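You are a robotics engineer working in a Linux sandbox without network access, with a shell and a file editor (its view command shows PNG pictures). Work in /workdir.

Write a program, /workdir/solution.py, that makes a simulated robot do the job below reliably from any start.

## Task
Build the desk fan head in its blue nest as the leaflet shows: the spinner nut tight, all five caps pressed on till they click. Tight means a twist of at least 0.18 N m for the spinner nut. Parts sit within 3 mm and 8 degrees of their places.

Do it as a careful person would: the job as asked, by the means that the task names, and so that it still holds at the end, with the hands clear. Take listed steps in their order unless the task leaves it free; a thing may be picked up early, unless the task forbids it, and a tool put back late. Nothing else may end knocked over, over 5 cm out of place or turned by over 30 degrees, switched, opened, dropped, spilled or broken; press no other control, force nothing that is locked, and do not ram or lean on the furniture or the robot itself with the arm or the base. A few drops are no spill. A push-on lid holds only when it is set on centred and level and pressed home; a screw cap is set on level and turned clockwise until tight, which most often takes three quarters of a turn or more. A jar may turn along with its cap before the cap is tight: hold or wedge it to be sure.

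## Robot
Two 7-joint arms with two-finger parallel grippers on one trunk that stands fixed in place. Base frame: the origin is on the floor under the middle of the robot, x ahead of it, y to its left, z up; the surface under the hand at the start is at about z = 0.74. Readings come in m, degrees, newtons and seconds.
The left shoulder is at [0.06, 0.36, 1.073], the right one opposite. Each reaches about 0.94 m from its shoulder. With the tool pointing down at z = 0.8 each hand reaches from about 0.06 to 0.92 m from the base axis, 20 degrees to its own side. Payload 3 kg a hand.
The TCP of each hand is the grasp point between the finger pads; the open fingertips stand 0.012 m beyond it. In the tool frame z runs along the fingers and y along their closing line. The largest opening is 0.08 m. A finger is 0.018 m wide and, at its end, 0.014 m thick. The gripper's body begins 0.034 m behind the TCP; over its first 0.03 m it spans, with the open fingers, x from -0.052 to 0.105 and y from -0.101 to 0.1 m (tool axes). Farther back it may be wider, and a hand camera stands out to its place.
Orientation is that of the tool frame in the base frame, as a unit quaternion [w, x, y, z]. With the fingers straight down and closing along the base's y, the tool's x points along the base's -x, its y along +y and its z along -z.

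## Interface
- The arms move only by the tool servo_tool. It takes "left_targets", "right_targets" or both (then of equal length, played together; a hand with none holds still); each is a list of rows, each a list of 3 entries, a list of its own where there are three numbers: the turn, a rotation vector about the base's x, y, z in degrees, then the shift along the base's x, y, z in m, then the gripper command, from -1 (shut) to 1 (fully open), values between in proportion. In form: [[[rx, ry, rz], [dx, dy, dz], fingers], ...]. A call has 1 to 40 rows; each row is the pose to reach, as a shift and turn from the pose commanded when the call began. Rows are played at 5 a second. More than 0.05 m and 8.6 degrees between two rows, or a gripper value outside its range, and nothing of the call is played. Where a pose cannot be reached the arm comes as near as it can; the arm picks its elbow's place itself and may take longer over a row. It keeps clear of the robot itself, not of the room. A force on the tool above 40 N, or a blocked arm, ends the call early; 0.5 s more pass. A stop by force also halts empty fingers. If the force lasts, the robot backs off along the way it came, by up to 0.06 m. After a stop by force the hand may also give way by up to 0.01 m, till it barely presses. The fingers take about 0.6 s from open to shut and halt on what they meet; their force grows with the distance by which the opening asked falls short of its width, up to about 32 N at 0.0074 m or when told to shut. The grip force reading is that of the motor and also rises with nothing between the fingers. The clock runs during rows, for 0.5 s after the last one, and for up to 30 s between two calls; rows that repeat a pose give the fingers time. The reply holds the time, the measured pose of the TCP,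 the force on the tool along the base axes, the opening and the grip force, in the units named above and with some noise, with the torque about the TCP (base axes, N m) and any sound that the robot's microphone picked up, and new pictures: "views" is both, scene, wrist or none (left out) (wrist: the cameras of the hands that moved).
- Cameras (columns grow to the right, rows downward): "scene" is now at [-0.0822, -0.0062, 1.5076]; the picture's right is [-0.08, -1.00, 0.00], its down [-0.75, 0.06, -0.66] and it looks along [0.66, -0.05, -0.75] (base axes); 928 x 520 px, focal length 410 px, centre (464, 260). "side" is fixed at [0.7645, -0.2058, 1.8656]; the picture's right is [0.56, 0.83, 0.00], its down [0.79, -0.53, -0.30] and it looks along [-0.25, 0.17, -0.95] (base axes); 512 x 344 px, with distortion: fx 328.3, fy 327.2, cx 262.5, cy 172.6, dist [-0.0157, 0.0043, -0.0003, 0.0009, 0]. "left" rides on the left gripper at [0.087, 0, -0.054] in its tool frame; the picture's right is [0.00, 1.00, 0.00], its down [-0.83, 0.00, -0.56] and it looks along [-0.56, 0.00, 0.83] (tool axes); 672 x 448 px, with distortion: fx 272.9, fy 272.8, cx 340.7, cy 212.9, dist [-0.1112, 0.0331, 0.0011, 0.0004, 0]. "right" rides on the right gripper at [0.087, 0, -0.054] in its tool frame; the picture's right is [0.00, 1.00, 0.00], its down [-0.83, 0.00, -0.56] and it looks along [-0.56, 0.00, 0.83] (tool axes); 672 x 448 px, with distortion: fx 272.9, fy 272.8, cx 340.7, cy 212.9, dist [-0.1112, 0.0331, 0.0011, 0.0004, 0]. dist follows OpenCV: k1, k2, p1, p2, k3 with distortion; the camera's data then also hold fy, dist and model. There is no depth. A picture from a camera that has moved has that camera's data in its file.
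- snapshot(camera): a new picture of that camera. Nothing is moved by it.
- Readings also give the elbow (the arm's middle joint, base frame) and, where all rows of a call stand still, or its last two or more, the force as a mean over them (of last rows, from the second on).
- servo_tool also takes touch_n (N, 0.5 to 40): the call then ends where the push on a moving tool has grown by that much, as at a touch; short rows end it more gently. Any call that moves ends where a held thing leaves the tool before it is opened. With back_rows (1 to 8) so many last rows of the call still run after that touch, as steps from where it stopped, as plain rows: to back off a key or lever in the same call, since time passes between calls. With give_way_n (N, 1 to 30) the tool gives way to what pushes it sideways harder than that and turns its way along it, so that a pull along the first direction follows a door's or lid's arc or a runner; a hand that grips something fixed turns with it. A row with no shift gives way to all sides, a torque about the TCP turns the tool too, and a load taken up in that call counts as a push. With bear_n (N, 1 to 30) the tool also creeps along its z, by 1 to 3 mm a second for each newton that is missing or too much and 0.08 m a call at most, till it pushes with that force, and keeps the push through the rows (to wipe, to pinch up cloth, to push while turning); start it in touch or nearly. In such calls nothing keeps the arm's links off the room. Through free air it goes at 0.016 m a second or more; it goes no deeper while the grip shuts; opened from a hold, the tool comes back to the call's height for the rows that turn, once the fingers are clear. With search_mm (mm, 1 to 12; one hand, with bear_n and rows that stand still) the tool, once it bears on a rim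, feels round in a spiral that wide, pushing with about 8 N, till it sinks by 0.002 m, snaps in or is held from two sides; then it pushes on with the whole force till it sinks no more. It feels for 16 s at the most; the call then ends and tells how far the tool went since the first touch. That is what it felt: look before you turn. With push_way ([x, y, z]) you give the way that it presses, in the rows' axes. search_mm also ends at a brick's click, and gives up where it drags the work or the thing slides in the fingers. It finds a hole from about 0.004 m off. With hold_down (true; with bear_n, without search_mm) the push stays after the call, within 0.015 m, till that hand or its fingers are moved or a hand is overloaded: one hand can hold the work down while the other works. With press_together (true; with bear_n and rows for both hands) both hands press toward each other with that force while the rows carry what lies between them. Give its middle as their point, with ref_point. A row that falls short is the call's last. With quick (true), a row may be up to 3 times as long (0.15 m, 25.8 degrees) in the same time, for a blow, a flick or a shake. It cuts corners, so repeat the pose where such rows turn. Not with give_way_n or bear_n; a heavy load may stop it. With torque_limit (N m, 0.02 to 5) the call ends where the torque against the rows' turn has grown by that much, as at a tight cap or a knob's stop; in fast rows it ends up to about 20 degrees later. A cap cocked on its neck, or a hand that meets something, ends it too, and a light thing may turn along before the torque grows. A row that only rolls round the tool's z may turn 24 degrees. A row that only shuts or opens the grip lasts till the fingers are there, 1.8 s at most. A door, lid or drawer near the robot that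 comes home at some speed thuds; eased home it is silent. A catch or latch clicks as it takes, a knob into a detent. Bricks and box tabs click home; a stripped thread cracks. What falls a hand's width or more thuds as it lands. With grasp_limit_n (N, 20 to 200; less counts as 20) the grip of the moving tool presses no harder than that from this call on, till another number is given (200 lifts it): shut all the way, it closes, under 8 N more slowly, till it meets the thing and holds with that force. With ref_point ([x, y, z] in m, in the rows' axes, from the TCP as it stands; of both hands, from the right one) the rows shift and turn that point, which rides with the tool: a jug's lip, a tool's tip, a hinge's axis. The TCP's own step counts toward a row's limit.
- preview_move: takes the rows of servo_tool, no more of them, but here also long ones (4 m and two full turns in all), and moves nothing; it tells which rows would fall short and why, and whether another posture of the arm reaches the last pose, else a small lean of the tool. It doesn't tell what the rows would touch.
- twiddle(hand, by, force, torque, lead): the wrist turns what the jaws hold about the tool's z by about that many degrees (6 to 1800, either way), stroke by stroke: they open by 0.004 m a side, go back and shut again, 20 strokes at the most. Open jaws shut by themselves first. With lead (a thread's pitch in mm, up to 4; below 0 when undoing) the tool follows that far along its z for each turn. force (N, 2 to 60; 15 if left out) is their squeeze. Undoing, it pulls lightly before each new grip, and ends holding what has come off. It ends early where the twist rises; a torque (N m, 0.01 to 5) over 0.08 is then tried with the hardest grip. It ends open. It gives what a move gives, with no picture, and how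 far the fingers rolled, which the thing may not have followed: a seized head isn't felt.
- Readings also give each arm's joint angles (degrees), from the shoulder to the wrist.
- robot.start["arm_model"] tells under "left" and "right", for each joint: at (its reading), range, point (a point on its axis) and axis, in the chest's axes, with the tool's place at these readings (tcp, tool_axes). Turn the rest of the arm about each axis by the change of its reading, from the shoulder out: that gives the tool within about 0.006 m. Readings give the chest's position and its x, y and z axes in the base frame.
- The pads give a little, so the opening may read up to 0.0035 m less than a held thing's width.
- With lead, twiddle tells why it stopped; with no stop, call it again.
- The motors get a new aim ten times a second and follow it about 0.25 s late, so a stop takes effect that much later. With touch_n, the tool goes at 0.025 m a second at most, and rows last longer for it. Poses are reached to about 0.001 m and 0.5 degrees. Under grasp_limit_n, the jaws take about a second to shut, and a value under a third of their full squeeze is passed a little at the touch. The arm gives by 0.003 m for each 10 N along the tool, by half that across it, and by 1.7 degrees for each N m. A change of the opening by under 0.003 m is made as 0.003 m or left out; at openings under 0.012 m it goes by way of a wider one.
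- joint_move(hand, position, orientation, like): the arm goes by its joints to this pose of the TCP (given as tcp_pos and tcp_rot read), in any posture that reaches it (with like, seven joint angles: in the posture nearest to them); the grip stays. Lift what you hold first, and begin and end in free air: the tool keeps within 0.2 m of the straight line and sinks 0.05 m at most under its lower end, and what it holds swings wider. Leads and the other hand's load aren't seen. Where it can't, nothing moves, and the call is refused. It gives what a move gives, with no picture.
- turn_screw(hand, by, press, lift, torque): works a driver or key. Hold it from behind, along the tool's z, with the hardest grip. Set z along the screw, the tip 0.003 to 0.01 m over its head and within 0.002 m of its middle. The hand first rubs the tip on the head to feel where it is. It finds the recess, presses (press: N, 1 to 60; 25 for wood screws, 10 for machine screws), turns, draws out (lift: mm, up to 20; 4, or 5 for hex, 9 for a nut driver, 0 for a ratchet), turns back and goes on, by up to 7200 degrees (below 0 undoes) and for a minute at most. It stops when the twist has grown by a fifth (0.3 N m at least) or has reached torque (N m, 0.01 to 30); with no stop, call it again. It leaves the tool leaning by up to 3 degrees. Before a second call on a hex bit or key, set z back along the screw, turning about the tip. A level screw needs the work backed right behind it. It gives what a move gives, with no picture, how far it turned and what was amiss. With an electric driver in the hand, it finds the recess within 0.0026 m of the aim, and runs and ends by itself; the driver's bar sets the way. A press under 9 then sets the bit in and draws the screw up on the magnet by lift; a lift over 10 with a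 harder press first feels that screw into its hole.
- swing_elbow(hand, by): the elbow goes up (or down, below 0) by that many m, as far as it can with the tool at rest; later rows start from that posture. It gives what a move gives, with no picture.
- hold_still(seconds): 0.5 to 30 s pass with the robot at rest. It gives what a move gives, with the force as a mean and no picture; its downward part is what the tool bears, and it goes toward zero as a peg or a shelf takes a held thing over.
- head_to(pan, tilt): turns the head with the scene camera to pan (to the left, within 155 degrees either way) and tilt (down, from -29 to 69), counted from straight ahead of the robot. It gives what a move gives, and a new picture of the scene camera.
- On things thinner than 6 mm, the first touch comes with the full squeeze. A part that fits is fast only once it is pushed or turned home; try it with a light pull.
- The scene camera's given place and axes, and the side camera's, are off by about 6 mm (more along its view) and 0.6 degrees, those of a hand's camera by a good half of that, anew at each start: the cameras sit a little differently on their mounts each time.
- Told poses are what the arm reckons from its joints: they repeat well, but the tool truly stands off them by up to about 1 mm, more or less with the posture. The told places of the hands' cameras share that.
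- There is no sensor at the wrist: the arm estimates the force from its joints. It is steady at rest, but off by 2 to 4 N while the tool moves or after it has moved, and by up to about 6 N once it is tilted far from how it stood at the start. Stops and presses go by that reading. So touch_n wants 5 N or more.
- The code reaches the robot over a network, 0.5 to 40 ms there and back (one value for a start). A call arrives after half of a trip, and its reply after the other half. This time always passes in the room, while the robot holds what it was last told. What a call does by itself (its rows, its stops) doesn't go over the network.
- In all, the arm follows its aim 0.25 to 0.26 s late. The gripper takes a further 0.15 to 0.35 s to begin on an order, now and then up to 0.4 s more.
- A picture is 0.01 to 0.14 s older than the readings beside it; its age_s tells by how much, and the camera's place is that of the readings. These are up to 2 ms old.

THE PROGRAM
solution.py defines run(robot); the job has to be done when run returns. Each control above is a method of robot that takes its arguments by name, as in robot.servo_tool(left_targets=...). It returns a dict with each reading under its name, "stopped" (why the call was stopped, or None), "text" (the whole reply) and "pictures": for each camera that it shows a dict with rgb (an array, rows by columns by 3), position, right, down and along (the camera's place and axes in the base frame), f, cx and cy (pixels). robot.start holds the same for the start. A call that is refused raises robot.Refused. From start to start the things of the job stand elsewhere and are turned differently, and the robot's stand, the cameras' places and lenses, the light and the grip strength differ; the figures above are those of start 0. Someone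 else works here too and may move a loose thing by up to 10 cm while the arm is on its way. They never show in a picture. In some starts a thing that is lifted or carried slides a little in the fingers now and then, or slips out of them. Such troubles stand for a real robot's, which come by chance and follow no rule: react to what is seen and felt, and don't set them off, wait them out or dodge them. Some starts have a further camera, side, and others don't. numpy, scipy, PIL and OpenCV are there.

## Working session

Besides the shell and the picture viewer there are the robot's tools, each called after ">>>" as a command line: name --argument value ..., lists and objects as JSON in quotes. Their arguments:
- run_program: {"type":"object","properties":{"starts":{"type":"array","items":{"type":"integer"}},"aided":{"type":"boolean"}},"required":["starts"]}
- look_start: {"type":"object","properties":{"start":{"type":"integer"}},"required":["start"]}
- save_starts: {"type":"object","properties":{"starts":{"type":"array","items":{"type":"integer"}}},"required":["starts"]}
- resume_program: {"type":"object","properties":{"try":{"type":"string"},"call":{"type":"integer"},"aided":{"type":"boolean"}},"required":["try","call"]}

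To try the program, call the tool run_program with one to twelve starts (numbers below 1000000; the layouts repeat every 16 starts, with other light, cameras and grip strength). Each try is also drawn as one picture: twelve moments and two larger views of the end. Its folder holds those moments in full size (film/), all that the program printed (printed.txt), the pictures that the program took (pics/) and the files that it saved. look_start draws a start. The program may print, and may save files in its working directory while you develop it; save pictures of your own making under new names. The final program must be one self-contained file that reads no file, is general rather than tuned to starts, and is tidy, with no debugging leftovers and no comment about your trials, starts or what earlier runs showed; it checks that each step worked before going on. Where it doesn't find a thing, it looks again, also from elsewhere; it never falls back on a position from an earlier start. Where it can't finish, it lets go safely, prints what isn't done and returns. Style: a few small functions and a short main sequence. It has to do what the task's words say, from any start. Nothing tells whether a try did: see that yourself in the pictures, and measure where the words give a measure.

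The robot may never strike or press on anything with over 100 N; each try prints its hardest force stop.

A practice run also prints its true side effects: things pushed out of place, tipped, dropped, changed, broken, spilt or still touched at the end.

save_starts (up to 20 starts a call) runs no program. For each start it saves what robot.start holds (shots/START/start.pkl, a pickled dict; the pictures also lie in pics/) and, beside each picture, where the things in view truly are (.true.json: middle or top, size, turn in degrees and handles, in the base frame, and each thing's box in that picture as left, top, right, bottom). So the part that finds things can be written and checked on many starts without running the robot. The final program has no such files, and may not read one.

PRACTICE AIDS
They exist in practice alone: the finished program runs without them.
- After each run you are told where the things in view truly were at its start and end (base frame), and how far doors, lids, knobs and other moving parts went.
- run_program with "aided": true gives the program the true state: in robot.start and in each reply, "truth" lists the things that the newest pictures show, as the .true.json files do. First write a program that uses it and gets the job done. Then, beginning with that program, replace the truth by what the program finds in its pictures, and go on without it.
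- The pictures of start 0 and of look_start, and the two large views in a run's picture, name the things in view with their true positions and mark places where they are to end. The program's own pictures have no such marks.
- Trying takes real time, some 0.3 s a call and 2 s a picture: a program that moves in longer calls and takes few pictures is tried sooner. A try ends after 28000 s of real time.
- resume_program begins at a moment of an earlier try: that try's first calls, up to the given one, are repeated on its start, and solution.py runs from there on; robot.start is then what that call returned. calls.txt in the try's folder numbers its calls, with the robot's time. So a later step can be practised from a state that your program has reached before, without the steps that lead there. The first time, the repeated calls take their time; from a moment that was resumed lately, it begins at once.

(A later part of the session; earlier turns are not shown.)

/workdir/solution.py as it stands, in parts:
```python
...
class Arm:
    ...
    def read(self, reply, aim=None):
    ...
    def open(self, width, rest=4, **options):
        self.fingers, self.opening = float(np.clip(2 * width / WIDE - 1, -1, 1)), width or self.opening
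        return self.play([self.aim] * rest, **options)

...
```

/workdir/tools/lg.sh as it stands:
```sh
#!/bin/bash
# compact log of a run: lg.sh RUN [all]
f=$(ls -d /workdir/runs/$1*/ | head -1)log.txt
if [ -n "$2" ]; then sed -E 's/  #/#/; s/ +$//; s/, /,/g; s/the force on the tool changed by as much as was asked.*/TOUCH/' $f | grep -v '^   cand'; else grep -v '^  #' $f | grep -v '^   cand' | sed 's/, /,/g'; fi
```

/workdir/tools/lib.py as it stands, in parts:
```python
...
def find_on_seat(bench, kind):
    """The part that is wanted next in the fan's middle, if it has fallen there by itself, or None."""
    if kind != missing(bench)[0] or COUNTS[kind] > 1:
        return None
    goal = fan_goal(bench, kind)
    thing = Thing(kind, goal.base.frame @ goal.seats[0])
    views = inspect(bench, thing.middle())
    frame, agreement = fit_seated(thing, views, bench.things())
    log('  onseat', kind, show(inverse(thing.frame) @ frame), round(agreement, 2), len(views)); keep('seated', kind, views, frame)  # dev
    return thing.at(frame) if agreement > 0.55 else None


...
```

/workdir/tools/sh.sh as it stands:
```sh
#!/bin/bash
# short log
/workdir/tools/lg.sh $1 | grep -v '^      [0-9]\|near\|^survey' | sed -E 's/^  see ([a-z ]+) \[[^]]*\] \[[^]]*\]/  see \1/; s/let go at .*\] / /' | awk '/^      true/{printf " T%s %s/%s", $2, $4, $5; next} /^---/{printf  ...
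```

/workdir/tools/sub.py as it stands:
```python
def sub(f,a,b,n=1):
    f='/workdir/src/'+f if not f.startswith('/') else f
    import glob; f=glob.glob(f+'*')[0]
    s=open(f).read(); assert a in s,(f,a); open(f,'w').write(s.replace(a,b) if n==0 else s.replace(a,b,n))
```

```bash
cd /workdir && f=runs/065_start91/log.txt; L=$(grep -n "is not on its seat" $f | head -1 | cut -d: -f1); sed -n "$((L-42)),$((L))p" $f | grep -v "^  #.*  $" | cut -c1-300; echo; f=runs/065_start96/log.txt; L=$(grep -n "is not where it was" $f | head -1 | cut -d: -f1); sed -n "$((L-18)),$((L))p" $f | grep -v "^  #" | cut -c1-300;  echo; f=runs/065_start89/log.txt; L=$(grep -n "cap is not where it was" $f | head -1 | cut -d: -f1); sed -n "$((L-18)),$((L))p" $f | grep -v "^  #" | cut -c1-300
```

```text
      0 [(0, 0.87, 0.87), (0, 0.87, 0.87), (180, 0.92, 0.73)]
  see stud cap [0.3,0.2,0.0] [-1.2,0.4,-0.1] 0.87 0.82 3 [619.0,-56.4,849.6] [-1.4,-0.0,-0.3]
      true [-0.0, 0.4, 0.4] tilt 0 0
  #1512 ser l t2718 p[619.3, -56.7, 865.1] F[-1.7, 0.2, 2.5] w19.1 {'touch_n': 7} 
  #1513 ser l t2721 p[619.3, -56.7, 865.1] F[-1.7, 0.2, 2.4] w13.3 {'grasp_limit_n': 20} 
  #1514 ser l t2722 p[619.3, -56.7, 865.1] F[-1.7, 0.1, 2.4] w12.9 {'grasp_limit_n': 200} 
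  shut 12.9 [11.5, 16.0]
  load stud cap [0.5,0.0,-0.6] [-0.0,-1.1,0.0] 0.81 w 12.9 tcp [-0.3,-0.0,16.1] [-179.9,-9.1,179.8]
      true [-0.9, -0.5, 0.5] tilt 0 1
  #1520 ser l t2732 p[492.5, -182.0, 883.8] F[-1.7, 1.5, 1.9] w12.9 {'touch_n': 10} 
  load stud cap [-0.5,-0.0,-0.2] [0.0,0.4,0.0] 0.77 w 12.9 tcp [0.1,-0.0,16.3] [-179.9,-8.6,179.8]
      true [-0.8, 0.1, -0.1] tilt 13 1
  base guard [-1.6,-1.9,-0.3] [0.1,-0.0,-0.0] 0.67 3 0.4
  #1529 ser l t2743 p[490.8, -185.9, 871.5] F[-3.5, 0.1, 1.4] w12.9 {'touch_n': 10} stopped in row 10 (left hand): the force on the tool changed by as much as was asked; the commanded pose now lies on the row's line, as far along as the tool got
  sink 7.2 [-0.4, 1.8]
  #1532 ser l t2757 p[494.3, -176.7, 867.7] F[-2.3, 1.6, 3.2] w12.5 {'bear_n': 8, 'search_mm': 3.5, 'push_way': [0, 0, -1]} the left tool went since the first touch: [0.0036, 0.0062, -0.005] | stopped in row 2 (left hand): it sank and bears again, or is held from two sides; the commanded pose is now
  #1533 ser l t2758 p[494.3, -178.2, 867.4] F[-2.8, -0.6, 6.8] w12.5 {'touch_n': 6} 
  searched 1.8 [3.1, 6.0]
  seated stud cap [-0.4,-1.1,-0.3] [-0.1,-0.4,1.0] 0.15
      true [-7.9, -0.5, 3.0] tilt 28 1
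  seated stud cap [-0.5,-0.5,0.0] [0.0,-0.4,-0.1] 0.05
      true [-7.9, -1.2, 2.6] tilt 28 0
FAILED the stud cap is not on its seat

  seated stud cap [-0.1,-1.1,-0.3] [-0.1,0.0,0.0] 0.78
      true [0.3, 0.7, 0.7] tilt 0 0
--- call 1293 t 2270
TAKE stud cap left 0.6 setting_grips guard [404.3,-192.0,754.5] [150.0,0.0,-180.0]
      0 [(0, 0.0, 0.0), (0, 0.0, 0.0), (40, 0.0, 0.0), (40, 0.0, 0.0), (40, 0.0, 0.0), (40, 0.0, 0.0), (40, 0.0, 0.0), (40, 0.0, 0.0), (90, 0.0, 0.0), (90, 0.0, 0.0), (90, 0.0, 0.0), (90, 0.0, 0.0), (90, 0.0, 0.0), (90, 0.0, 0.0), (90, 0.0, 0.0), (90, 0.0, 0.0), (90, 0.0, 0.0)]
  see stud cap [-0.1,0.0,-0.0] [-0.0,-0.0,-0.0] 0.0 0.0 3 [404.2,-192.0,739.9] [0.0,-0.0,-0.0]
      true [63.8, -41.0, 0.1] tilt 0 0
FAILED the stud cap is not where it was

  seated guard [0.1,-0.4,2.4] [0.2,0.1,-0.0] 0.79
      true [-1.1, 0.2, 0.8] tilt 0 0
--- call 1449 t 2556
TAKE stud cap right 0.6 setting_grips guard [569.6,-185.8,754.1] [-135.0,-0.0,180.0]
      0 [(0, 0.0, 0.0), (0, 0.0, 0.0), (40, 0.0, 0.0), (40, 0.0, 0.0), (40, 0.0, 0.0), (40, 0.0, 0.0), (40, 0.0, 0.0), (40, 0.0, 0.0), (90, 0.0, 0.0), (90, 0.0, 0.0), (90, 0.0, 0.0), (90, 0.0, 0.0), (90, 0.0, 0.0), (90, 0.0, 0.0), (90, 0.0, 0.0), (90, 0.0, 0.0), (90, 0.0, 0.0)]
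  see stud cap [0.0,0.0,0.0] [-0.0,0.0,0.0] 0.0 0.0 3 [569.6,-185.8,739.6] [0.0,0.0,-0.0]
      true [10.4, 44.8, 0.4] tilt 0 0
FAILED the stud cap is not where it was
```

```bash
cd /workdir && python3 - <<'E'
import sys; sys.path.insert(0,'tools')
import os; os.chdir('tools')
from sub import sub
sub('80','''if agreement > 0.55 else None''','''if agreement > (0.42 if thing.shape.colour else 0.55) else None''')
E
tools/sh.sh 065_start89 | cut -c1-220 > tmp/o.txt; grep -n -B7 -A3 "caught on\|gone past\|guard does not" tmp/o.txt
```

```text
48- see blade 0.74 0.87 3 [497.5,215.3,762.5] [-0.0,2.0,-2.5] T[-0.8,-0.6,-0.4] 3/3 | shut 11.4 [9.2,13.7]
49- load blade [0.1,0.1,-0.1] [-0.2,0.0,0.1] 0.71 w 11.4 tcp [8.3,-0.0,17.6] [-179.9,0.1,-179.9] T[-0.7,-0.2,-0.3] 3/3
50- load blade [-0.0,-0.0,-0.1] [-0.1,-0.2,-0.1] 0.63 w 11.4 tcp [8.3,0.0,17.7] [-179.7,-0.1,-180.0] T[-0.3,0.9,-0.7] 0/0
51- base hub [0.8,1.9,0.5] [-0.8,-0.0,0.0] 0.79 3 0.1 | sink -0.7 [0.0,0.1]
52- seated blade [-0.2,-0.7,-0.5] [-1.6,2.1,-0.1] 0.87 T[-0.1,1.3,0.6] 2/2
53-#373 |TAKE blade right 4.5 steady None lean 0.0
54- see blade 0.75 0.87 3 [459.1,249.2,751.2] [-93.4,19.9,-34.2] T[1.2,-0.1,0.5] 39/39 | shut 58.9 [24.6,68.6]
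55:FAILED the blade is caught on something
56- spot blade [566.3,153.0,747.6] 1.09
57- spot blade [584.3,174.0,747.6] 0.53
58- spot blade [617.2,54.1,821.2] 0.34
--
66- base rack [-0.8,-0.5,0.5] [-0.0,-0.0,0.0] 0.6 3 0.3 | sink -1.2 [-0.4,-0.0]
67- seated blade [1.4,0.0,0.6] [-0.3,1.9,-0.7] 0.72 T[-2.1,0.8,1.4] 3/2
68-#479 |TAKE blade left 1.0 root hub lean -1.9
69- see blade 0.76 0.84 3 [498.1,114.3,762.8] [-0.0,2.1,-0.9] T[-0.4,0.6,0.4] 3/2 | shut 11.6 [9.2,13.7]
70- load blade [0.4,-0.0,-0.1] [-0.2,0.6,0.1] 0.62 w 11.6 tcp [8.4,0.1,17.8] [-179.7,0.8,179.9] T[-1.9,0.8,0.6] 3/3
71- load blade [0.3,0.0,-0.5] [0.0,-0.5,0.1] 0.67 w 11.6 tcp [8.3,0.0,18.2] [-179.8,0.3,180.0] T[-1.6,-0.0,0.7] 1/0
72- base hub [-0.4,-1.5,-0.4] [-1.7,-0.0,0.0] 0.69 3 0.1 | sink 9.7 [-1.3,0.2]
73:FAILED the blade has gone past its seat |PUT lean -11.7 | short 0.6 T[-1.0,-0.5,-0.7] 47/47
74- lies [605.0,476.6,749.7] [-39.5,17.4,-44.0] 0.86 1.0
75-#562 |TAKE blade left 0.7 <lambda> rack lean 0.0
76- see blade 0.74 0.63 3 [605.2,476.2,749.5] [-39.4,17.2,-44.2] T[-1.4,-0.5,-0.6] 47/47 | shut 12.0 [10.0,13.0] | shut 11.6 [10.0,13.0]
--
175- onseat guard [-0.2,-0.7,13.5] [-0.1,-0.1,-0.0] 0.69 3 T[-0.4,0.2,0.5] 0/0
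176-#1326 |TAKE guard left 0.0 setting back lean -0.1
177- see guard 0.65 0.69 3 [656.1,-20.2,855.8] [1.2,-0.1,-0.1] T[-1.0,0.1,0.5] 0/0 | shut 34.8 [33.5,38.0]
178- load guard [0.3,0.5,-0.3] [-0.0,-0.3,0.3] 0.62 w 34.8 tcp [-0.1,-0.4,35.2] [-119.9,-0.3,179.9] T[0.5,0.4,0.9] 0/0
179- load guard [0.0,-0.0,0.0] [-0.1,-0.0,0.1] 0.63 w 34.8 tcp [-0.1,-0.2,35.2] [-119.8,-0.5,179.9] T[-0.7,0.0,0.9] 1/0
180- base back [0.4,-0.4,-1.0] [-0.1,0.0,-0.0] 0.6 3 0.0 | sink 14.2 [0.2,0.3]
181- searched 11.2 [-1.1,4.9]
182:FAILED the guard does not go in |PUT lean -0.5 | short 3.3 T[-0.8,0.6,0.6] 0/0
183- lies [707.8,311.5,739.7] [3.9,0.0,0.0] 1.0 1.0
184-#1411 |TAKE guard left 0.1 setting back lean -0.0
185- see guard 0.71 0.74 3 [707.6,311.5,739.4] [3.8,-0.0,0.0] T[-0.6,0.5,0.9] 0/0 | shut 35.0 [33.5,38.0]
```

```bash
cd /workdir && cat build.sh && ./build.sh && wc -l solution.py && python -m pyflakes solution.py; grep -n -E "log\(|keep\(|# dev|truth|open\(|pickle|imwrite|np\.save|np\.load" solution.py
```

```text
#!/bin/bash
# ./build.sh exp/dev.py : development build ; ./build.sh : final build
cd /workdir
if [ -n "$1" ]; then cat src/*.py "$@" > solution.py; else cat src/*.py | grep -v '# dev$' > solution.py; fi
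cat src/*.py > tools/lib.py
cat tools/offline_tail.py >> tools/lib.py
python3 -c "import ast;ast.parse(open('solution.py').read())"
python3 -m pyflakes solution.py 2>/dev/null | head
2034 solution.py
222:    def open(self, width, rest=4, **options):
1585:            arm.open(width, 6)
1621:    bench.arms[side].open(WIDE)
1719:    arm.open(way.grip.opening, 1)
1737:    arm.open(way.grip.opening, 3)
1750:        smooth = arm.open(0, rows, grasp_limit_n=force)
1760:    arm.open(arm.width + 3.2 * MM)
1793:    arm.open(arm.load.width + gap, 5)
1867:    arm.open(0, 5)
1879:    arm.open(PARTS[cap.kind].width * MM + 5 * MM)
1983:        arm.open(arm.opening)
1985:        arm.open(WIDE)
python3.13: No module named pyflakes
```

```bash
cd /workdir && cat > tmp/chk.py <<'E'
import ast, builtins, symtable, re
src=open('solution.py').read()
t=symtable.symtable(src,'s','exec')
top={s.get_name() for s in t.get_symbols() if s.is_assigned() or s.is_imported() or s.is_namespace()}
def walk(tb):
    for s in tb.get_symbols():
        if s.is_global() and s.is_referenced() and s.get_name() not in top and not hasattr(builtins,s.get_name()):
            print('undefined',tb.get_name(),s.get_name())
        if tb.get_type()=='function' and s.is_local() and s.is_assigned() and not s.is_referenced() and not s.is_parameter() and s.get_name()!='_':
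            used=any(s.get_name() in [x.get_name() for x in c.get_symbols()] for c in tb.get_children())
            if not used: print('unused local',tb.get_name(),s.get_name())
    for c in tb.get_children(): walk(c)
walk(t)
for n in sorted(top):
    if len(re.findall(r'\b'+n+r'\b',src))<2: print('unused top',n)
E
python tmp/chk.py; sed -n 1,420p solution.py
```

```text
unused local scatter cells
unused local block x0
unused local block x1
unused local block y0
unused local block y1
unused local genexpr k
unused local misses frame
unused local pocket_lines mouth
unused local search_rim blank
unused local colour_spots alike
unused local colour_spots blank
unused local wrist_room axes
unused local wrist_room forearm
unused local upending_grips root
unused local rate_seats seats
unused local best_way turns
unused local rack_goal tree
unused local neighbours tree
unused local clearing_moves others
unused local building_moves goal
unused local building_moves rack
unused local choose way
unused local stranded nest
unused local stranded way
unused local scan lean
unused local scan places
unused local find_root root
unused local line_up shape
unused local line_up others
"""Builds the desk fan head in its nest. Lengths are in metres, angles in degrees, poses are 4 x 4 matrices."""
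import copy
import itertools
from collections import namedtuple

import cv2
import numpy as np
from scipy.spatial import cKDTree
from scipy.spatial.transform import Rotation

MM = 0.001
TABLE = 0.74
TRAVEL = 0.99
REACH = 0.94
WIDE = 0.08

# The parts in the leaflet's order, and how many there are of each.
COUNTS = {"back": 1, "spacer": 1, "hub": 1, "blade": 6, "disc": 1, "nut": 1, "ring": 1, "guard": 1, "stud cap": 4, "centre cap": 1}


class Failed(Exception):
    """A step did not work out."""


# ---------------------------------------------------------------- geometry

def pose(place=(0, 0, 0), rotation=np.eye(3)):
    result = np.eye(4)
    result[:3, :3], result[:3, 3] = rotation, place
    return result


def poses(places, twists):
    """Many poses from their places and rotation vectors in degrees."""
    result = np.tile(np.eye(4), (len(places), 1, 1))
    result[:, :3, :3], result[:, :3, 3] = Rotation.from_rotvec(twists, degrees=True).as_matrix(), places
    return result


def shift(x=0.0, y=0.0, z=0.0):
    return pose((x, y, z))


def turn(axis, degrees):
    vector = np.eye(3)["xyz".index(axis)] if isinstance(axis, str) else unit(axis)
    return pose(rotation=Rotation.from_rotvec(vector * degrees, degrees=True).as_matrix())


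def unit(vectors):
    return vectors / np.maximum(np.linalg.norm(vectors, axis=-1, keepdims=True), 1e-12)


def inverse(frame):
    return np.linalg.inv(frame)


def carry(frame, points):
    """Points taken along by a pose, or by each of many poses."""
    offset = frame[:3, 3] if frame.ndim == 2 else frame[:, None, :3, 3]
    return np.asarray(points) @ frame[..., :3, :3].swapaxes(-1, -2) + offset


def difference(start, end):
    """The shift and the turn (a rotation vector) that lead from one pose to another."""
    return end[:3, 3] - start[:3, 3], Rotation.from_matrix(end[:3, :3] @ start[:3, :3].T).as_rotvec(degrees=True)


def apart(start, end):
    return tuple(np.linalg.norm(part) for part in difference(start, end))


def between(start, end, share):
    step, twist = difference(start, end)
    return pose(start[:3, 3] + step * share, Rotation.from_rotvec(twist * share, degrees=True).as_matrix() @ start[:3, :3])


def heading(frame):
    return np.degrees(np.arctan2(frame[1, 0], frame[0, 0]))


def tilt(frame):
    return np.degrees(np.arccos(np.clip(frame[2, 2], -1, 1)))


def wrap(degrees, period=360):
    return (degrees + period / 2) % period - period / 2


def downward(yaw=0.0, lean=0.0, roll=0.0):
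    """The tool pointing down; at yaw 0 its camera is on the robot's side, and lean swings the fingers away from it."""
    return turn("z", yaw) @ turn("x", roll) @ turn("y", 180 - lean)


# ---------------------------------------------------------------- arms

class Kinematics:
    """Forward and inverse kinematics of one arm, for many poses at once."""
    REST = np.array([0, 25, 0, 100, 0, 60, -45.0])
    STIFF = np.array([0.2, 0.1, 1.0, 0.0, 0.6, 0.1, 0.0])

    def __init__(self, model, chest):
        self.zero, self.limits = np.array(model["at"]), np.array(model["range"])
        self.limits = self.limits + [6, -6]
        self.limits[3] = 38, 160
        self.points = carry(chest, model["point"])
        self.axes = unit(np.array(model["axis"])) @ chest[:3, :3].T
        self.tool = chest @ pose(model["tcp"], Rotation.from_matrix(np.array(model["tool_axes"]).T).as_matrix())
        self.shoulder = self.points[0]

    def forward(self, joints):
        """Tool poses, and each joint's place and axis."""
        joints = np.atleast_2d(joints)
        rotation, offset = np.tile(np.eye(3), (len(joints), 1, 1)), np.zeros((len(joints), 3))
        places, axes = [], []
        for point, axis, angles in zip(self.points, self.axes, np.radians(joints - self.zero).T):
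            places.append(rotation @ point + offset)
            axes.append(rotation @ axis)
            cross = np.cross(np.eye(3), axis)
            spin = np.eye(3) + np.sin(angles)[:, None, None] * cross + (1 - np.cos(angles))[:, None, None] * (cross @ cross)
            rotation = rotation @ spin
            offset = places[-1] - rotation @ point
        tools = np.tile(np.eye(4), (len(joints), 1, 1))
        tools[:, :3, :3], tools[:, :3, 3] = rotation @ self.tool[:3, :3], rotation @ self.tool[:3, 3] + offset
        return tools, np.stack(places, 1), np.stack(axes, 1)

    def errors(self, tools, targets):
        twist = Rotation.from_matrix(targets[:, :3, :3] @ tools[:, :3, :3].transpose(0, 2, 1)).as_rotvec()
        return np.c_[targets[:, :3, 3] - tools[:, :3, 3], 0.2 * twist]

    def seeds(self, targets):
        joints = np.tile(self.REST, (len(targets), 1))
        way = targets[:, :3, 3] - 0.2 * targets[:, :3, 2] - self.shoulder
        joints[:, 0] = np.degrees(np.arctan2(way[:, 1], way[:, 0])) * self.axes[0, 2]
        tools, _, axes = self.forward(joints)
        twist = Rotation.from_matrix(targets[:, :3, :3] @ tools[:, :3, :3].transpose(0, 2, 1)).as_rotvec(degrees=True)
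        joints[:, 6] += (twist * axes[:, 6]).sum(1)
        return joints

    def solve(self, targets, joints=None):
        """Joint angles for these tool poses, and whether each pose is reached."""
        targets = np.array(targets).reshape(-1, 4, 4)
        joints = self.seeds(targets) if joints is None else np.array(np.broadcast_to(joints, (len(targets), 7)))
        for step in range(40):
            tools, places, axes = self.forward(joints)
            jacobian = np.concatenate([np.cross(axes, tools[:, None, :3, 3] - places), 0.2 * axes], 2).transpose(0, 2, 1)
            inside = np.minimum(joints - self.limits[:, 0], self.limits[:, 1] - joints)
            ease = 0.15 * self.STIFF * (self.REST - joints) + np.sign(self.limits.mean(1) - joints) * np.maximum(15 - inside, 0) * 0.4
            ease = np.radians(ease) * (step < 28)
            wanted = self.errors(tools, targets) - np.einsum("nij,nj->ni", jacobian, ease)
            gain = np.linalg.solve(jacobian @ jacobian.transpose(0, 2, 1) + 2e-4 * np.eye(6), wanted[..., None])
            change = np.degrees(ease + (jacobian * gain).sum(1))
            change *= 20 / np.maximum(np.abs(change).max(1, keepdims=True), 20)
            joints = np.clip(joints + change, *self.limits.T)
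        return joints, np.linalg.norm(self.errors(self.forward(joints)[0], targets), axis=1) < 0.7 * MM

    def strain(self, joints):
        """How awkward postures are: 0 in the middle of the ranges, about 1 for each joint at its end."""
        inside = np.minimum(joints - self.limits[:, 0], self.limits[:, 1] - joints)
        return (np.clip(1 - inside / 25, 0, 1) ** 2).sum(-1) + (np.abs(joints[..., [2, 4]]).sum(-1) / 150) ** 2


class Arm:
    """One arm with its gripper and camera.

    tool is the measured pose, aim the commanded one, load the part in the hand, opening how far the fingers were last opened.
    """

    def __init__(self, robot, side):
        self.robot, self.side, self.fingers, self.opening = robot, side, 1.0, WIDE
        self.load, self.snapped, self.refused = None, False, []
        start = robot.start
        self.chain = Kinematics(start["arm_model"][side], pose(start["chest position"], np.array(start["chest axes"]).T))
        self.read(start)
        self.told_mount = inverse(self.tool) @ camera_pose(start["pictures"][side])
        self.mount, self.gains = self.told_mount, np.ones(3)

    def read(self, reply, aim=None):
        def get(name):
            return np.array(reply[f"{self.side}_{name}"])
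        self.tool = pose(get("tcp_pos"), Rotation.from_quat(np.roll(get("tcp_rot"), -1)).as_matrix())
        self.joints, self.width, self.text = get("joint angles"), float(get("gripper_width")), reply["text"]
        self.snapped |= any(line.startswith("heard") and ("snap" in line or "click" in line) for line in self.text.splitlines())
        self.aim = self.tool if aim is None or reply.get("stopped") else aim
        return not reply.get("stopped")

    def call(self, control, aim=None, **arguments):
        """Runs one of the robot's controls, which is to end at the aim; tells whether it got to its end without a stop."""
        try:
            return self.read(control(**arguments), aim)
        except self.robot.Refused as refusal:
            raise Failed(f"the {self.side} arm refused a move: {refusal}") from refusal

    def play(self, tools, **options):
        rows = [[twist.tolist(), step.tolist(), self.fingers] for step, twist in (difference(self.aim, tool) for tool in tools)]
        return self.call(self.robot.servo_tool, None if "bear_n" in options else tools[-1], **{f"{self.side}_targets": rows}, **options)

    def line(self, target, speed=0.2, rest=0, **options):
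        """Moves the tool along a straight line."""
        length, angle = apart(self.aim, target)
        count = int(np.clip(np.ceil(max(length * 5 / speed, angle / 8)), 1, 40 - rest))
        return self.play([between(self.aim, target, k / count) for k in range(1, count + 1)] + [target] * rest, **options)

    def swing(self, target, joints, splits=2):
        """Goes by the joints, through free air; a way that is refused as a whole is taken in halves."""
        quaternion = np.roll(Rotation.from_matrix(target[:3, :3]).as_quat(), 1)
        try:
            self.call(self.robot.joint_move, target, hand=self.side, position=target[:3, 3].tolist(),
                      orientation=quaternion.tolist(), like=np.ravel(joints).tolist())
        except Failed:
            if not splits:
                self.refused.append(target)
                raise
            posture = (self.joints + joints) / 2
            halfway = pose((self.tool[:3, 3] + target[:3, 3]) / 2, self.chain.forward(posture)[0][0, :3, :3])
            self.swing(halfway, self.chain.solve(halfway, posture)[0], splits - 1)
            self.swing(target, joints, splits - 1)

    def refusals(self, target):
        """How often the robot has found no way to about this pose."""
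        return sum(np.dot(apart(target, other), (20, 0.04)) < 1 for other in self.refused)

    def open(self, width, rest=4, **options):
        self.fingers, self.opening = float(np.clip(2 * width / WIDE - 1, -1, 1)), width or self.opening
        return self.play([self.aim] * rest, **options)

    def look(self):
        picture = self.robot.snapshot(camera=self.side)["pictures"][self.side]
        self.tool = camera_pose(picture) @ inverse(self.told_mount)
        view = View(picture, self.tool @ self.mount, self.tool, self.width)
        view.rgb *= self.gains
        return view

# ---------------------------------------------------------------- pictures

def camera_pose(picture):
    axes = np.array([picture["right"], picture["down"], picture["along"]]).T
    return pose(picture["position"], Rotation.from_matrix(axes).as_matrix())


class View:
    """A picture of a hand's camera with the poses of camera and tool; screens are the shapes that block its sight."""

    def __init__(self, picture, camera, tool, width):
        self.rgb = np.array(picture["rgb"], np.float32)
        self.camera, self.tool, self.width = camera, tool, width
        self.screens = [(finger_shape(width), tool)]
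        self.focal = np.array([picture["f"], picture.get("fy", picture["f"])])
        self.centre = np.array([picture["cx"], picture["cy"]]) - 0.5
        self.lens = np.array(picture.get("dist", np.zeros(5)), float)

    def project(self, points):
        local = (np.asarray(points) - self.camera[:3, 3]) @ self.camera[:3, :3]
        x, y = np.moveaxis(np.clip(local[..., :2] / np.maximum(local[..., 2:], 1e-3), -4, 4), -1, 0)
        k1, k2, p1, p2, k3 = self.lens
        r2 = x * x + y * y
        gain = 1 + r2 * (k1 + r2 * (k2 + r2 * k3))
        bent = [x * gain + 2 * p1 * x * y + p2 * (r2 + 2 * x * x), y * gain + p1 * (r2 + 2 * y * y) + 2 * p2 * x * y]
        return np.stack(bent, -1) * self.focal + self.centre

    def rays(self, pixels):
        scaled = ((np.asarray(pixels, float) - self.centre) / self.focal).reshape(-1, 1, 2)
        flat = cv2.undistortPointsIter(scaled, np.eye(3), self.lens, None, None, (3, 30, 1e-9)).reshape(-1, 2)
        return unit(np.c_[flat, np.ones(len(flat))]) @ self.camera[:3, :3].T

    def on_level(self, pixels, height):
        rays, eye = self.rays(pixels), self.camera[:3, 3]
        return eye + rays * (height - eye[2]) / np.minimum(rays[:, 2:], -1e-3)

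    def inside(self, pixels, margin=0):
        return ((pixels >= margin) & (pixels <= np.array(self.rgb.shape[1::-1]) - 1 - margin)).all(-1)


def sample(image, pixels):
    """The image at these (rows, columns, 2) positions, interpolated."""
    grid = np.asarray(pixels, np.float32)
    return cv2.remap(image, grid[..., 0], grid[..., 1], cv2.INTER_LINEAR, borderMode=cv2.BORDER_REPLICATE)


# ---------------------------------------------------------------- shapes

class Shape:
    """A triangle mesh with marks along its edges; lines are further edges drawn on it, as (start, end, normal)."""

    def __init__(self, pieces, lines=(), colour=None, spacing=1.5 * MM):
        self.pieces, self.colour = pieces, colour
        self.triangles = np.concatenate([vertices[faces] for vertices, faces in pieces]) if pieces else np.zeros((0, 3, 3))
        edges = [edges_of(*piece) for piece in pieces] + [np.array([[a, b, n, n]], float) for a, b, n in lines]
        edges = np.concatenate(edges)
        drawn = np.arange(len(edges)) >= len(edges) - len(lines)
        lengths = np.linalg.norm(edges[:, 1] - edges[:, 0], axis=1)
        counts = np.maximum(np.round(lengths / spacing), 1).astype(int)
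        owner = np.repeat(np.arange(len(edges)), counts)
        share = (np.concatenate([np.arange(count) for count in counts]) + 0.5) / counts[owner]
        start, end, self.side_a, self.side_b = edges[owner].transpose(1, 0, 2)
        self.marks, self.tangents = start + (end - start) * share[:, None], unit(end - start)
        self.weights = np.minimum(lengths / counts / spacing, 1)[owner]
        self.sharp = ((self.side_a * self.side_b).sum(1) < 0.8) | drawn[owner]

    def round_about(self, point):
        """The same shape, with less weight on the marks far from a point."""
        shape = copy.copy(self)
        shape.weights = self.weights / (1 + (np.linalg.norm(self.marks - point, axis=1) / (60 * MM)) ** 2) ** 2
        return shape

    def scatter(self, spacing):
        """Points spread evenly over the surface."""
        first, second, third = self.triangles.transpose(1, 0, 2)
        total = np.cumsum(np.linalg.norm(np.cross(second - first, third - first), axis=1) / 2)
        index = np.arange(int(total[-1] / spacing ** 2 * 8))
        owner = np.searchsorted(total, (index + 0.5) / len(index) * total[-1])
        depth, side = np.sqrt(index * 0.7548777 % 1)[:, None], (index * 0.5698403 % 1)[:, None]
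        points = first[owner] * (1 - depth) + (second[owner] * (1 - side) + third[owner] * side) * depth
        cells = np.unique(np.floor(points / spacing), axis=0, return_inverse=True)[1].ravel()
        return np.stack([np.bincount(cells, axis) / np.bincount(cells) for axis in points.T], 1)

    def depths(self, eye, rays):
        """How many of their own lengths the rays run before they meet the shape."""
        corners = self.triangles - eye
        normals = np.cross(corners[:, 1] - corners[:, 0], corners[:, 2] - corners[:, 0])
        offsets = (normals * corners[:, 0]).sum(1)
        corners, normals, offsets = corners[offsets < 0], normals[offsets < 0], offsets[offsets < 0]
        nearness = rays @ (normals / offsets[:, None]).T
        for k in range(3):
            nearness *= rays @ np.cross(corners[:, k], corners[:, k - 1]).T >= 0
        return 1 / nearness.max(1, initial=1e-9)

    def hides(self, eye, points):
        return self.depths(eye, points - eye) < 0.998

    def visible(self, eye):
        """The marks that show as edges from the eye, and which of them are on the outline."""
        facing_a, facing_b = (((eye - self.marks) * side).sum(1) > 0 for side in (self.side_a, self.side_b))
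        outline = facing_a != facing_b
        chosen = np.flatnonzero(outline | (self.sharp & facing_a))
        lifted = self.marks[chosen] + unit(self.side_a + self.side_b)[chosen] * 0.1 * MM
        chosen = chosen[~self.hides(eye, lifted)]
        return chosen, outline[chosen]


def edges_of(vertices, faces):
    """Rows of start, end and the two faces' normals for all edges of a closed mesh that are not flat."""
    corners = vertices[faces]
    normals = np.cross(corners[:, 1] - corners[:, 0], corners[:, 2] - corners[:, 0])
    owners = {(face[k - 1], face[k]): i for i, face in enumerate(faces.tolist()) for k in range(3)}
    a, b, first, second = np.array([(a, b, i, owners[b, a]) for (a, b), i in owners.items() if a < b and (b, a) in owners]).T
    edges = np.stack([vertices[a], vertices[b], unit(normals[first]), unit(normals[second])], 1)
    return edges[(edges[:, 2] * edges[:, 3]).sum(1) < 1 - 1e-7]


def loft(rings, closed=False):
    """A solid through rings of points that run anticlockwise round the way from the first ring to the last."""
    rings = np.asarray(rings, float)
    count, size = rings.shape[:2]
    index = np.arange(count * size).reshape(count, size)
    lower, upper = (index, np.roll(index, -1, 0)) if closed else (index[:-1], index[1:])
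    faces = [np.stack([lower, np.roll(lower, -1, 1), np.roll(upper, -1, 1)], -1), np.stack([lower, np.roll(upper, -1, 1), upper], -1)]
    if not closed:
        strip = np.array([(k, k + 1, size - 1 - k) for k in range(size // 2 - (size % 2 == 0))]
                         + [(k + 1, size - 2 - k, size - 1 - k) for k in range(size // 2 - 1)])
        faces += [index[0][strip[:, ::-1]], index[-1][strip]]
    return rings.reshape(-1, 3), np.concatenate([part.reshape(-1, 3) for part in faces])


def circle(radius, height, count, centre=(0, 0), phase=0.0):
    angles = np.radians(phase + np.arange(count) * 360 / count)
    return np.c_[centre[0] + radius * np.cos(angles), centre[1] + radius * np.sin(angles), np.full(count, height)]


def lathe(profile, count=32, centre=(0, 0), hollow=False, phase=0.0):
    """A turned solid from (radius, height) pairs in mm, rising on the outside and, if hollow, falling on the inside."""
    return loft([circle(radius, height, count, centre, phase) * MM for radius, height in profile], hollow)


def block(xs, ys, zs):
    """A box between these limits in mm."""
    (x0, x1), (y0, y1) = sorted(xs), sorted(ys)
    return loft(np.array([[(x0, y0, z), (x1, y0, z), (x1, y1, z), (x0, y1, z)] for z in sorted(zs)]) * MM)


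def drawn_loop(corners, side=1):
    """Lines round a polygon on an upper (1) or lower (-1) face; its corners are given in mm."""
    corners = np.asarray(corners, float) * MM
    return [(a, b, (0, 0, side)) for a, b in zip(corners, np.roll(corners, -1, 0))]


# ---------------------------------------------------------------- fitting shapes to pictures

def edge_marks(view, shape, frame, screens=()):
    """The shape's visible marks in this view, with their pixels, outward directions and whether they are outline."""
    eye = view.camera[:3, 3]
    chosen, outline = shape.visible(carry(inverse(frame), eye))
    points = carry(frame, shape.marks[chosen])
    pixels = view.project(points)
    free = view.inside(pixels, 4)
    for screen, place in screens:
        free[free] = ~screen.hides(carry(inverse(place), eye), carry(inverse(place), points[free]))
    chosen, outline, points, pixels = chosen[free], outline[free], points[free], pixels[free]
    along = view.project(points + shape.tangents[chosen] @ frame[:3, :3].T * 0.1 * MM) - pixels
    outward = view.project(points + (shape.side_a + shape.side_b)[chosen] @ frame[:3, :3].T * 0.1 * MM) - pixels
    across = unit(along)[:, ::-1] * [1, -1]
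    across *= np.where((across * outward).sum(1, keepdims=True) < 0, -1, 1)
    scale = np.linalg.norm(along, axis=1) * np.linalg.norm(points - eye, axis=1) / (0.1 * MM * view.focal[0])
    return chosen, pixels, across, outline, shape.weights[chosen] * np.minimum(scale, 1)


def find_edges(view, pixels, across, reach, colour=None, outline=None):
    """How far along each direction the most likely edge lies, in pixels, and how clear it is (0 to 1)."""
    steps = np.arange(-reach - 2.5, reach + 2.6, 0.5)
    line = pixels[:, None] + across[:, None] * steps[:, None]
    sideways = across[:, None, ::-1] * [1, -1]
    colours = sum(sample(view.rgb, line + k * sideways) for k in (-1, 0, 1)) / 3
    slope = np.linalg.norm(colours[:, 3:] - colours[:, :-3], axis=2)
    slope = (slope[:, 1:] + slope[:, :-1]) / 2
    before, middle, after = slope[:, 1:-3], slope[:, 2:-2], slope[:, 3:-1]
    offsets = steps[4:-4] + 0.25 * (after - before) / np.maximum(2 * middle - before - after, 1e-6)
    clear = np.where((middle >= before) & (middle > after), np.clip((middle - 5) / 20, 0, 1) * (1 + middle / 150), 0)
    if colour:
        own = colour(colours)
        clear *= np.where(outline[:, None], 0.15 + 0.85 * np.clip(own[:, :-8] - own[:, 8:], 0, 1), 0.1 + 0.6 * own[:, :-8] * own[:, 8:])
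    best = (clear * np.exp(-0.5 * (steps[4:-4] / (0.7 * reach)) ** 2)).argmax(1)
```

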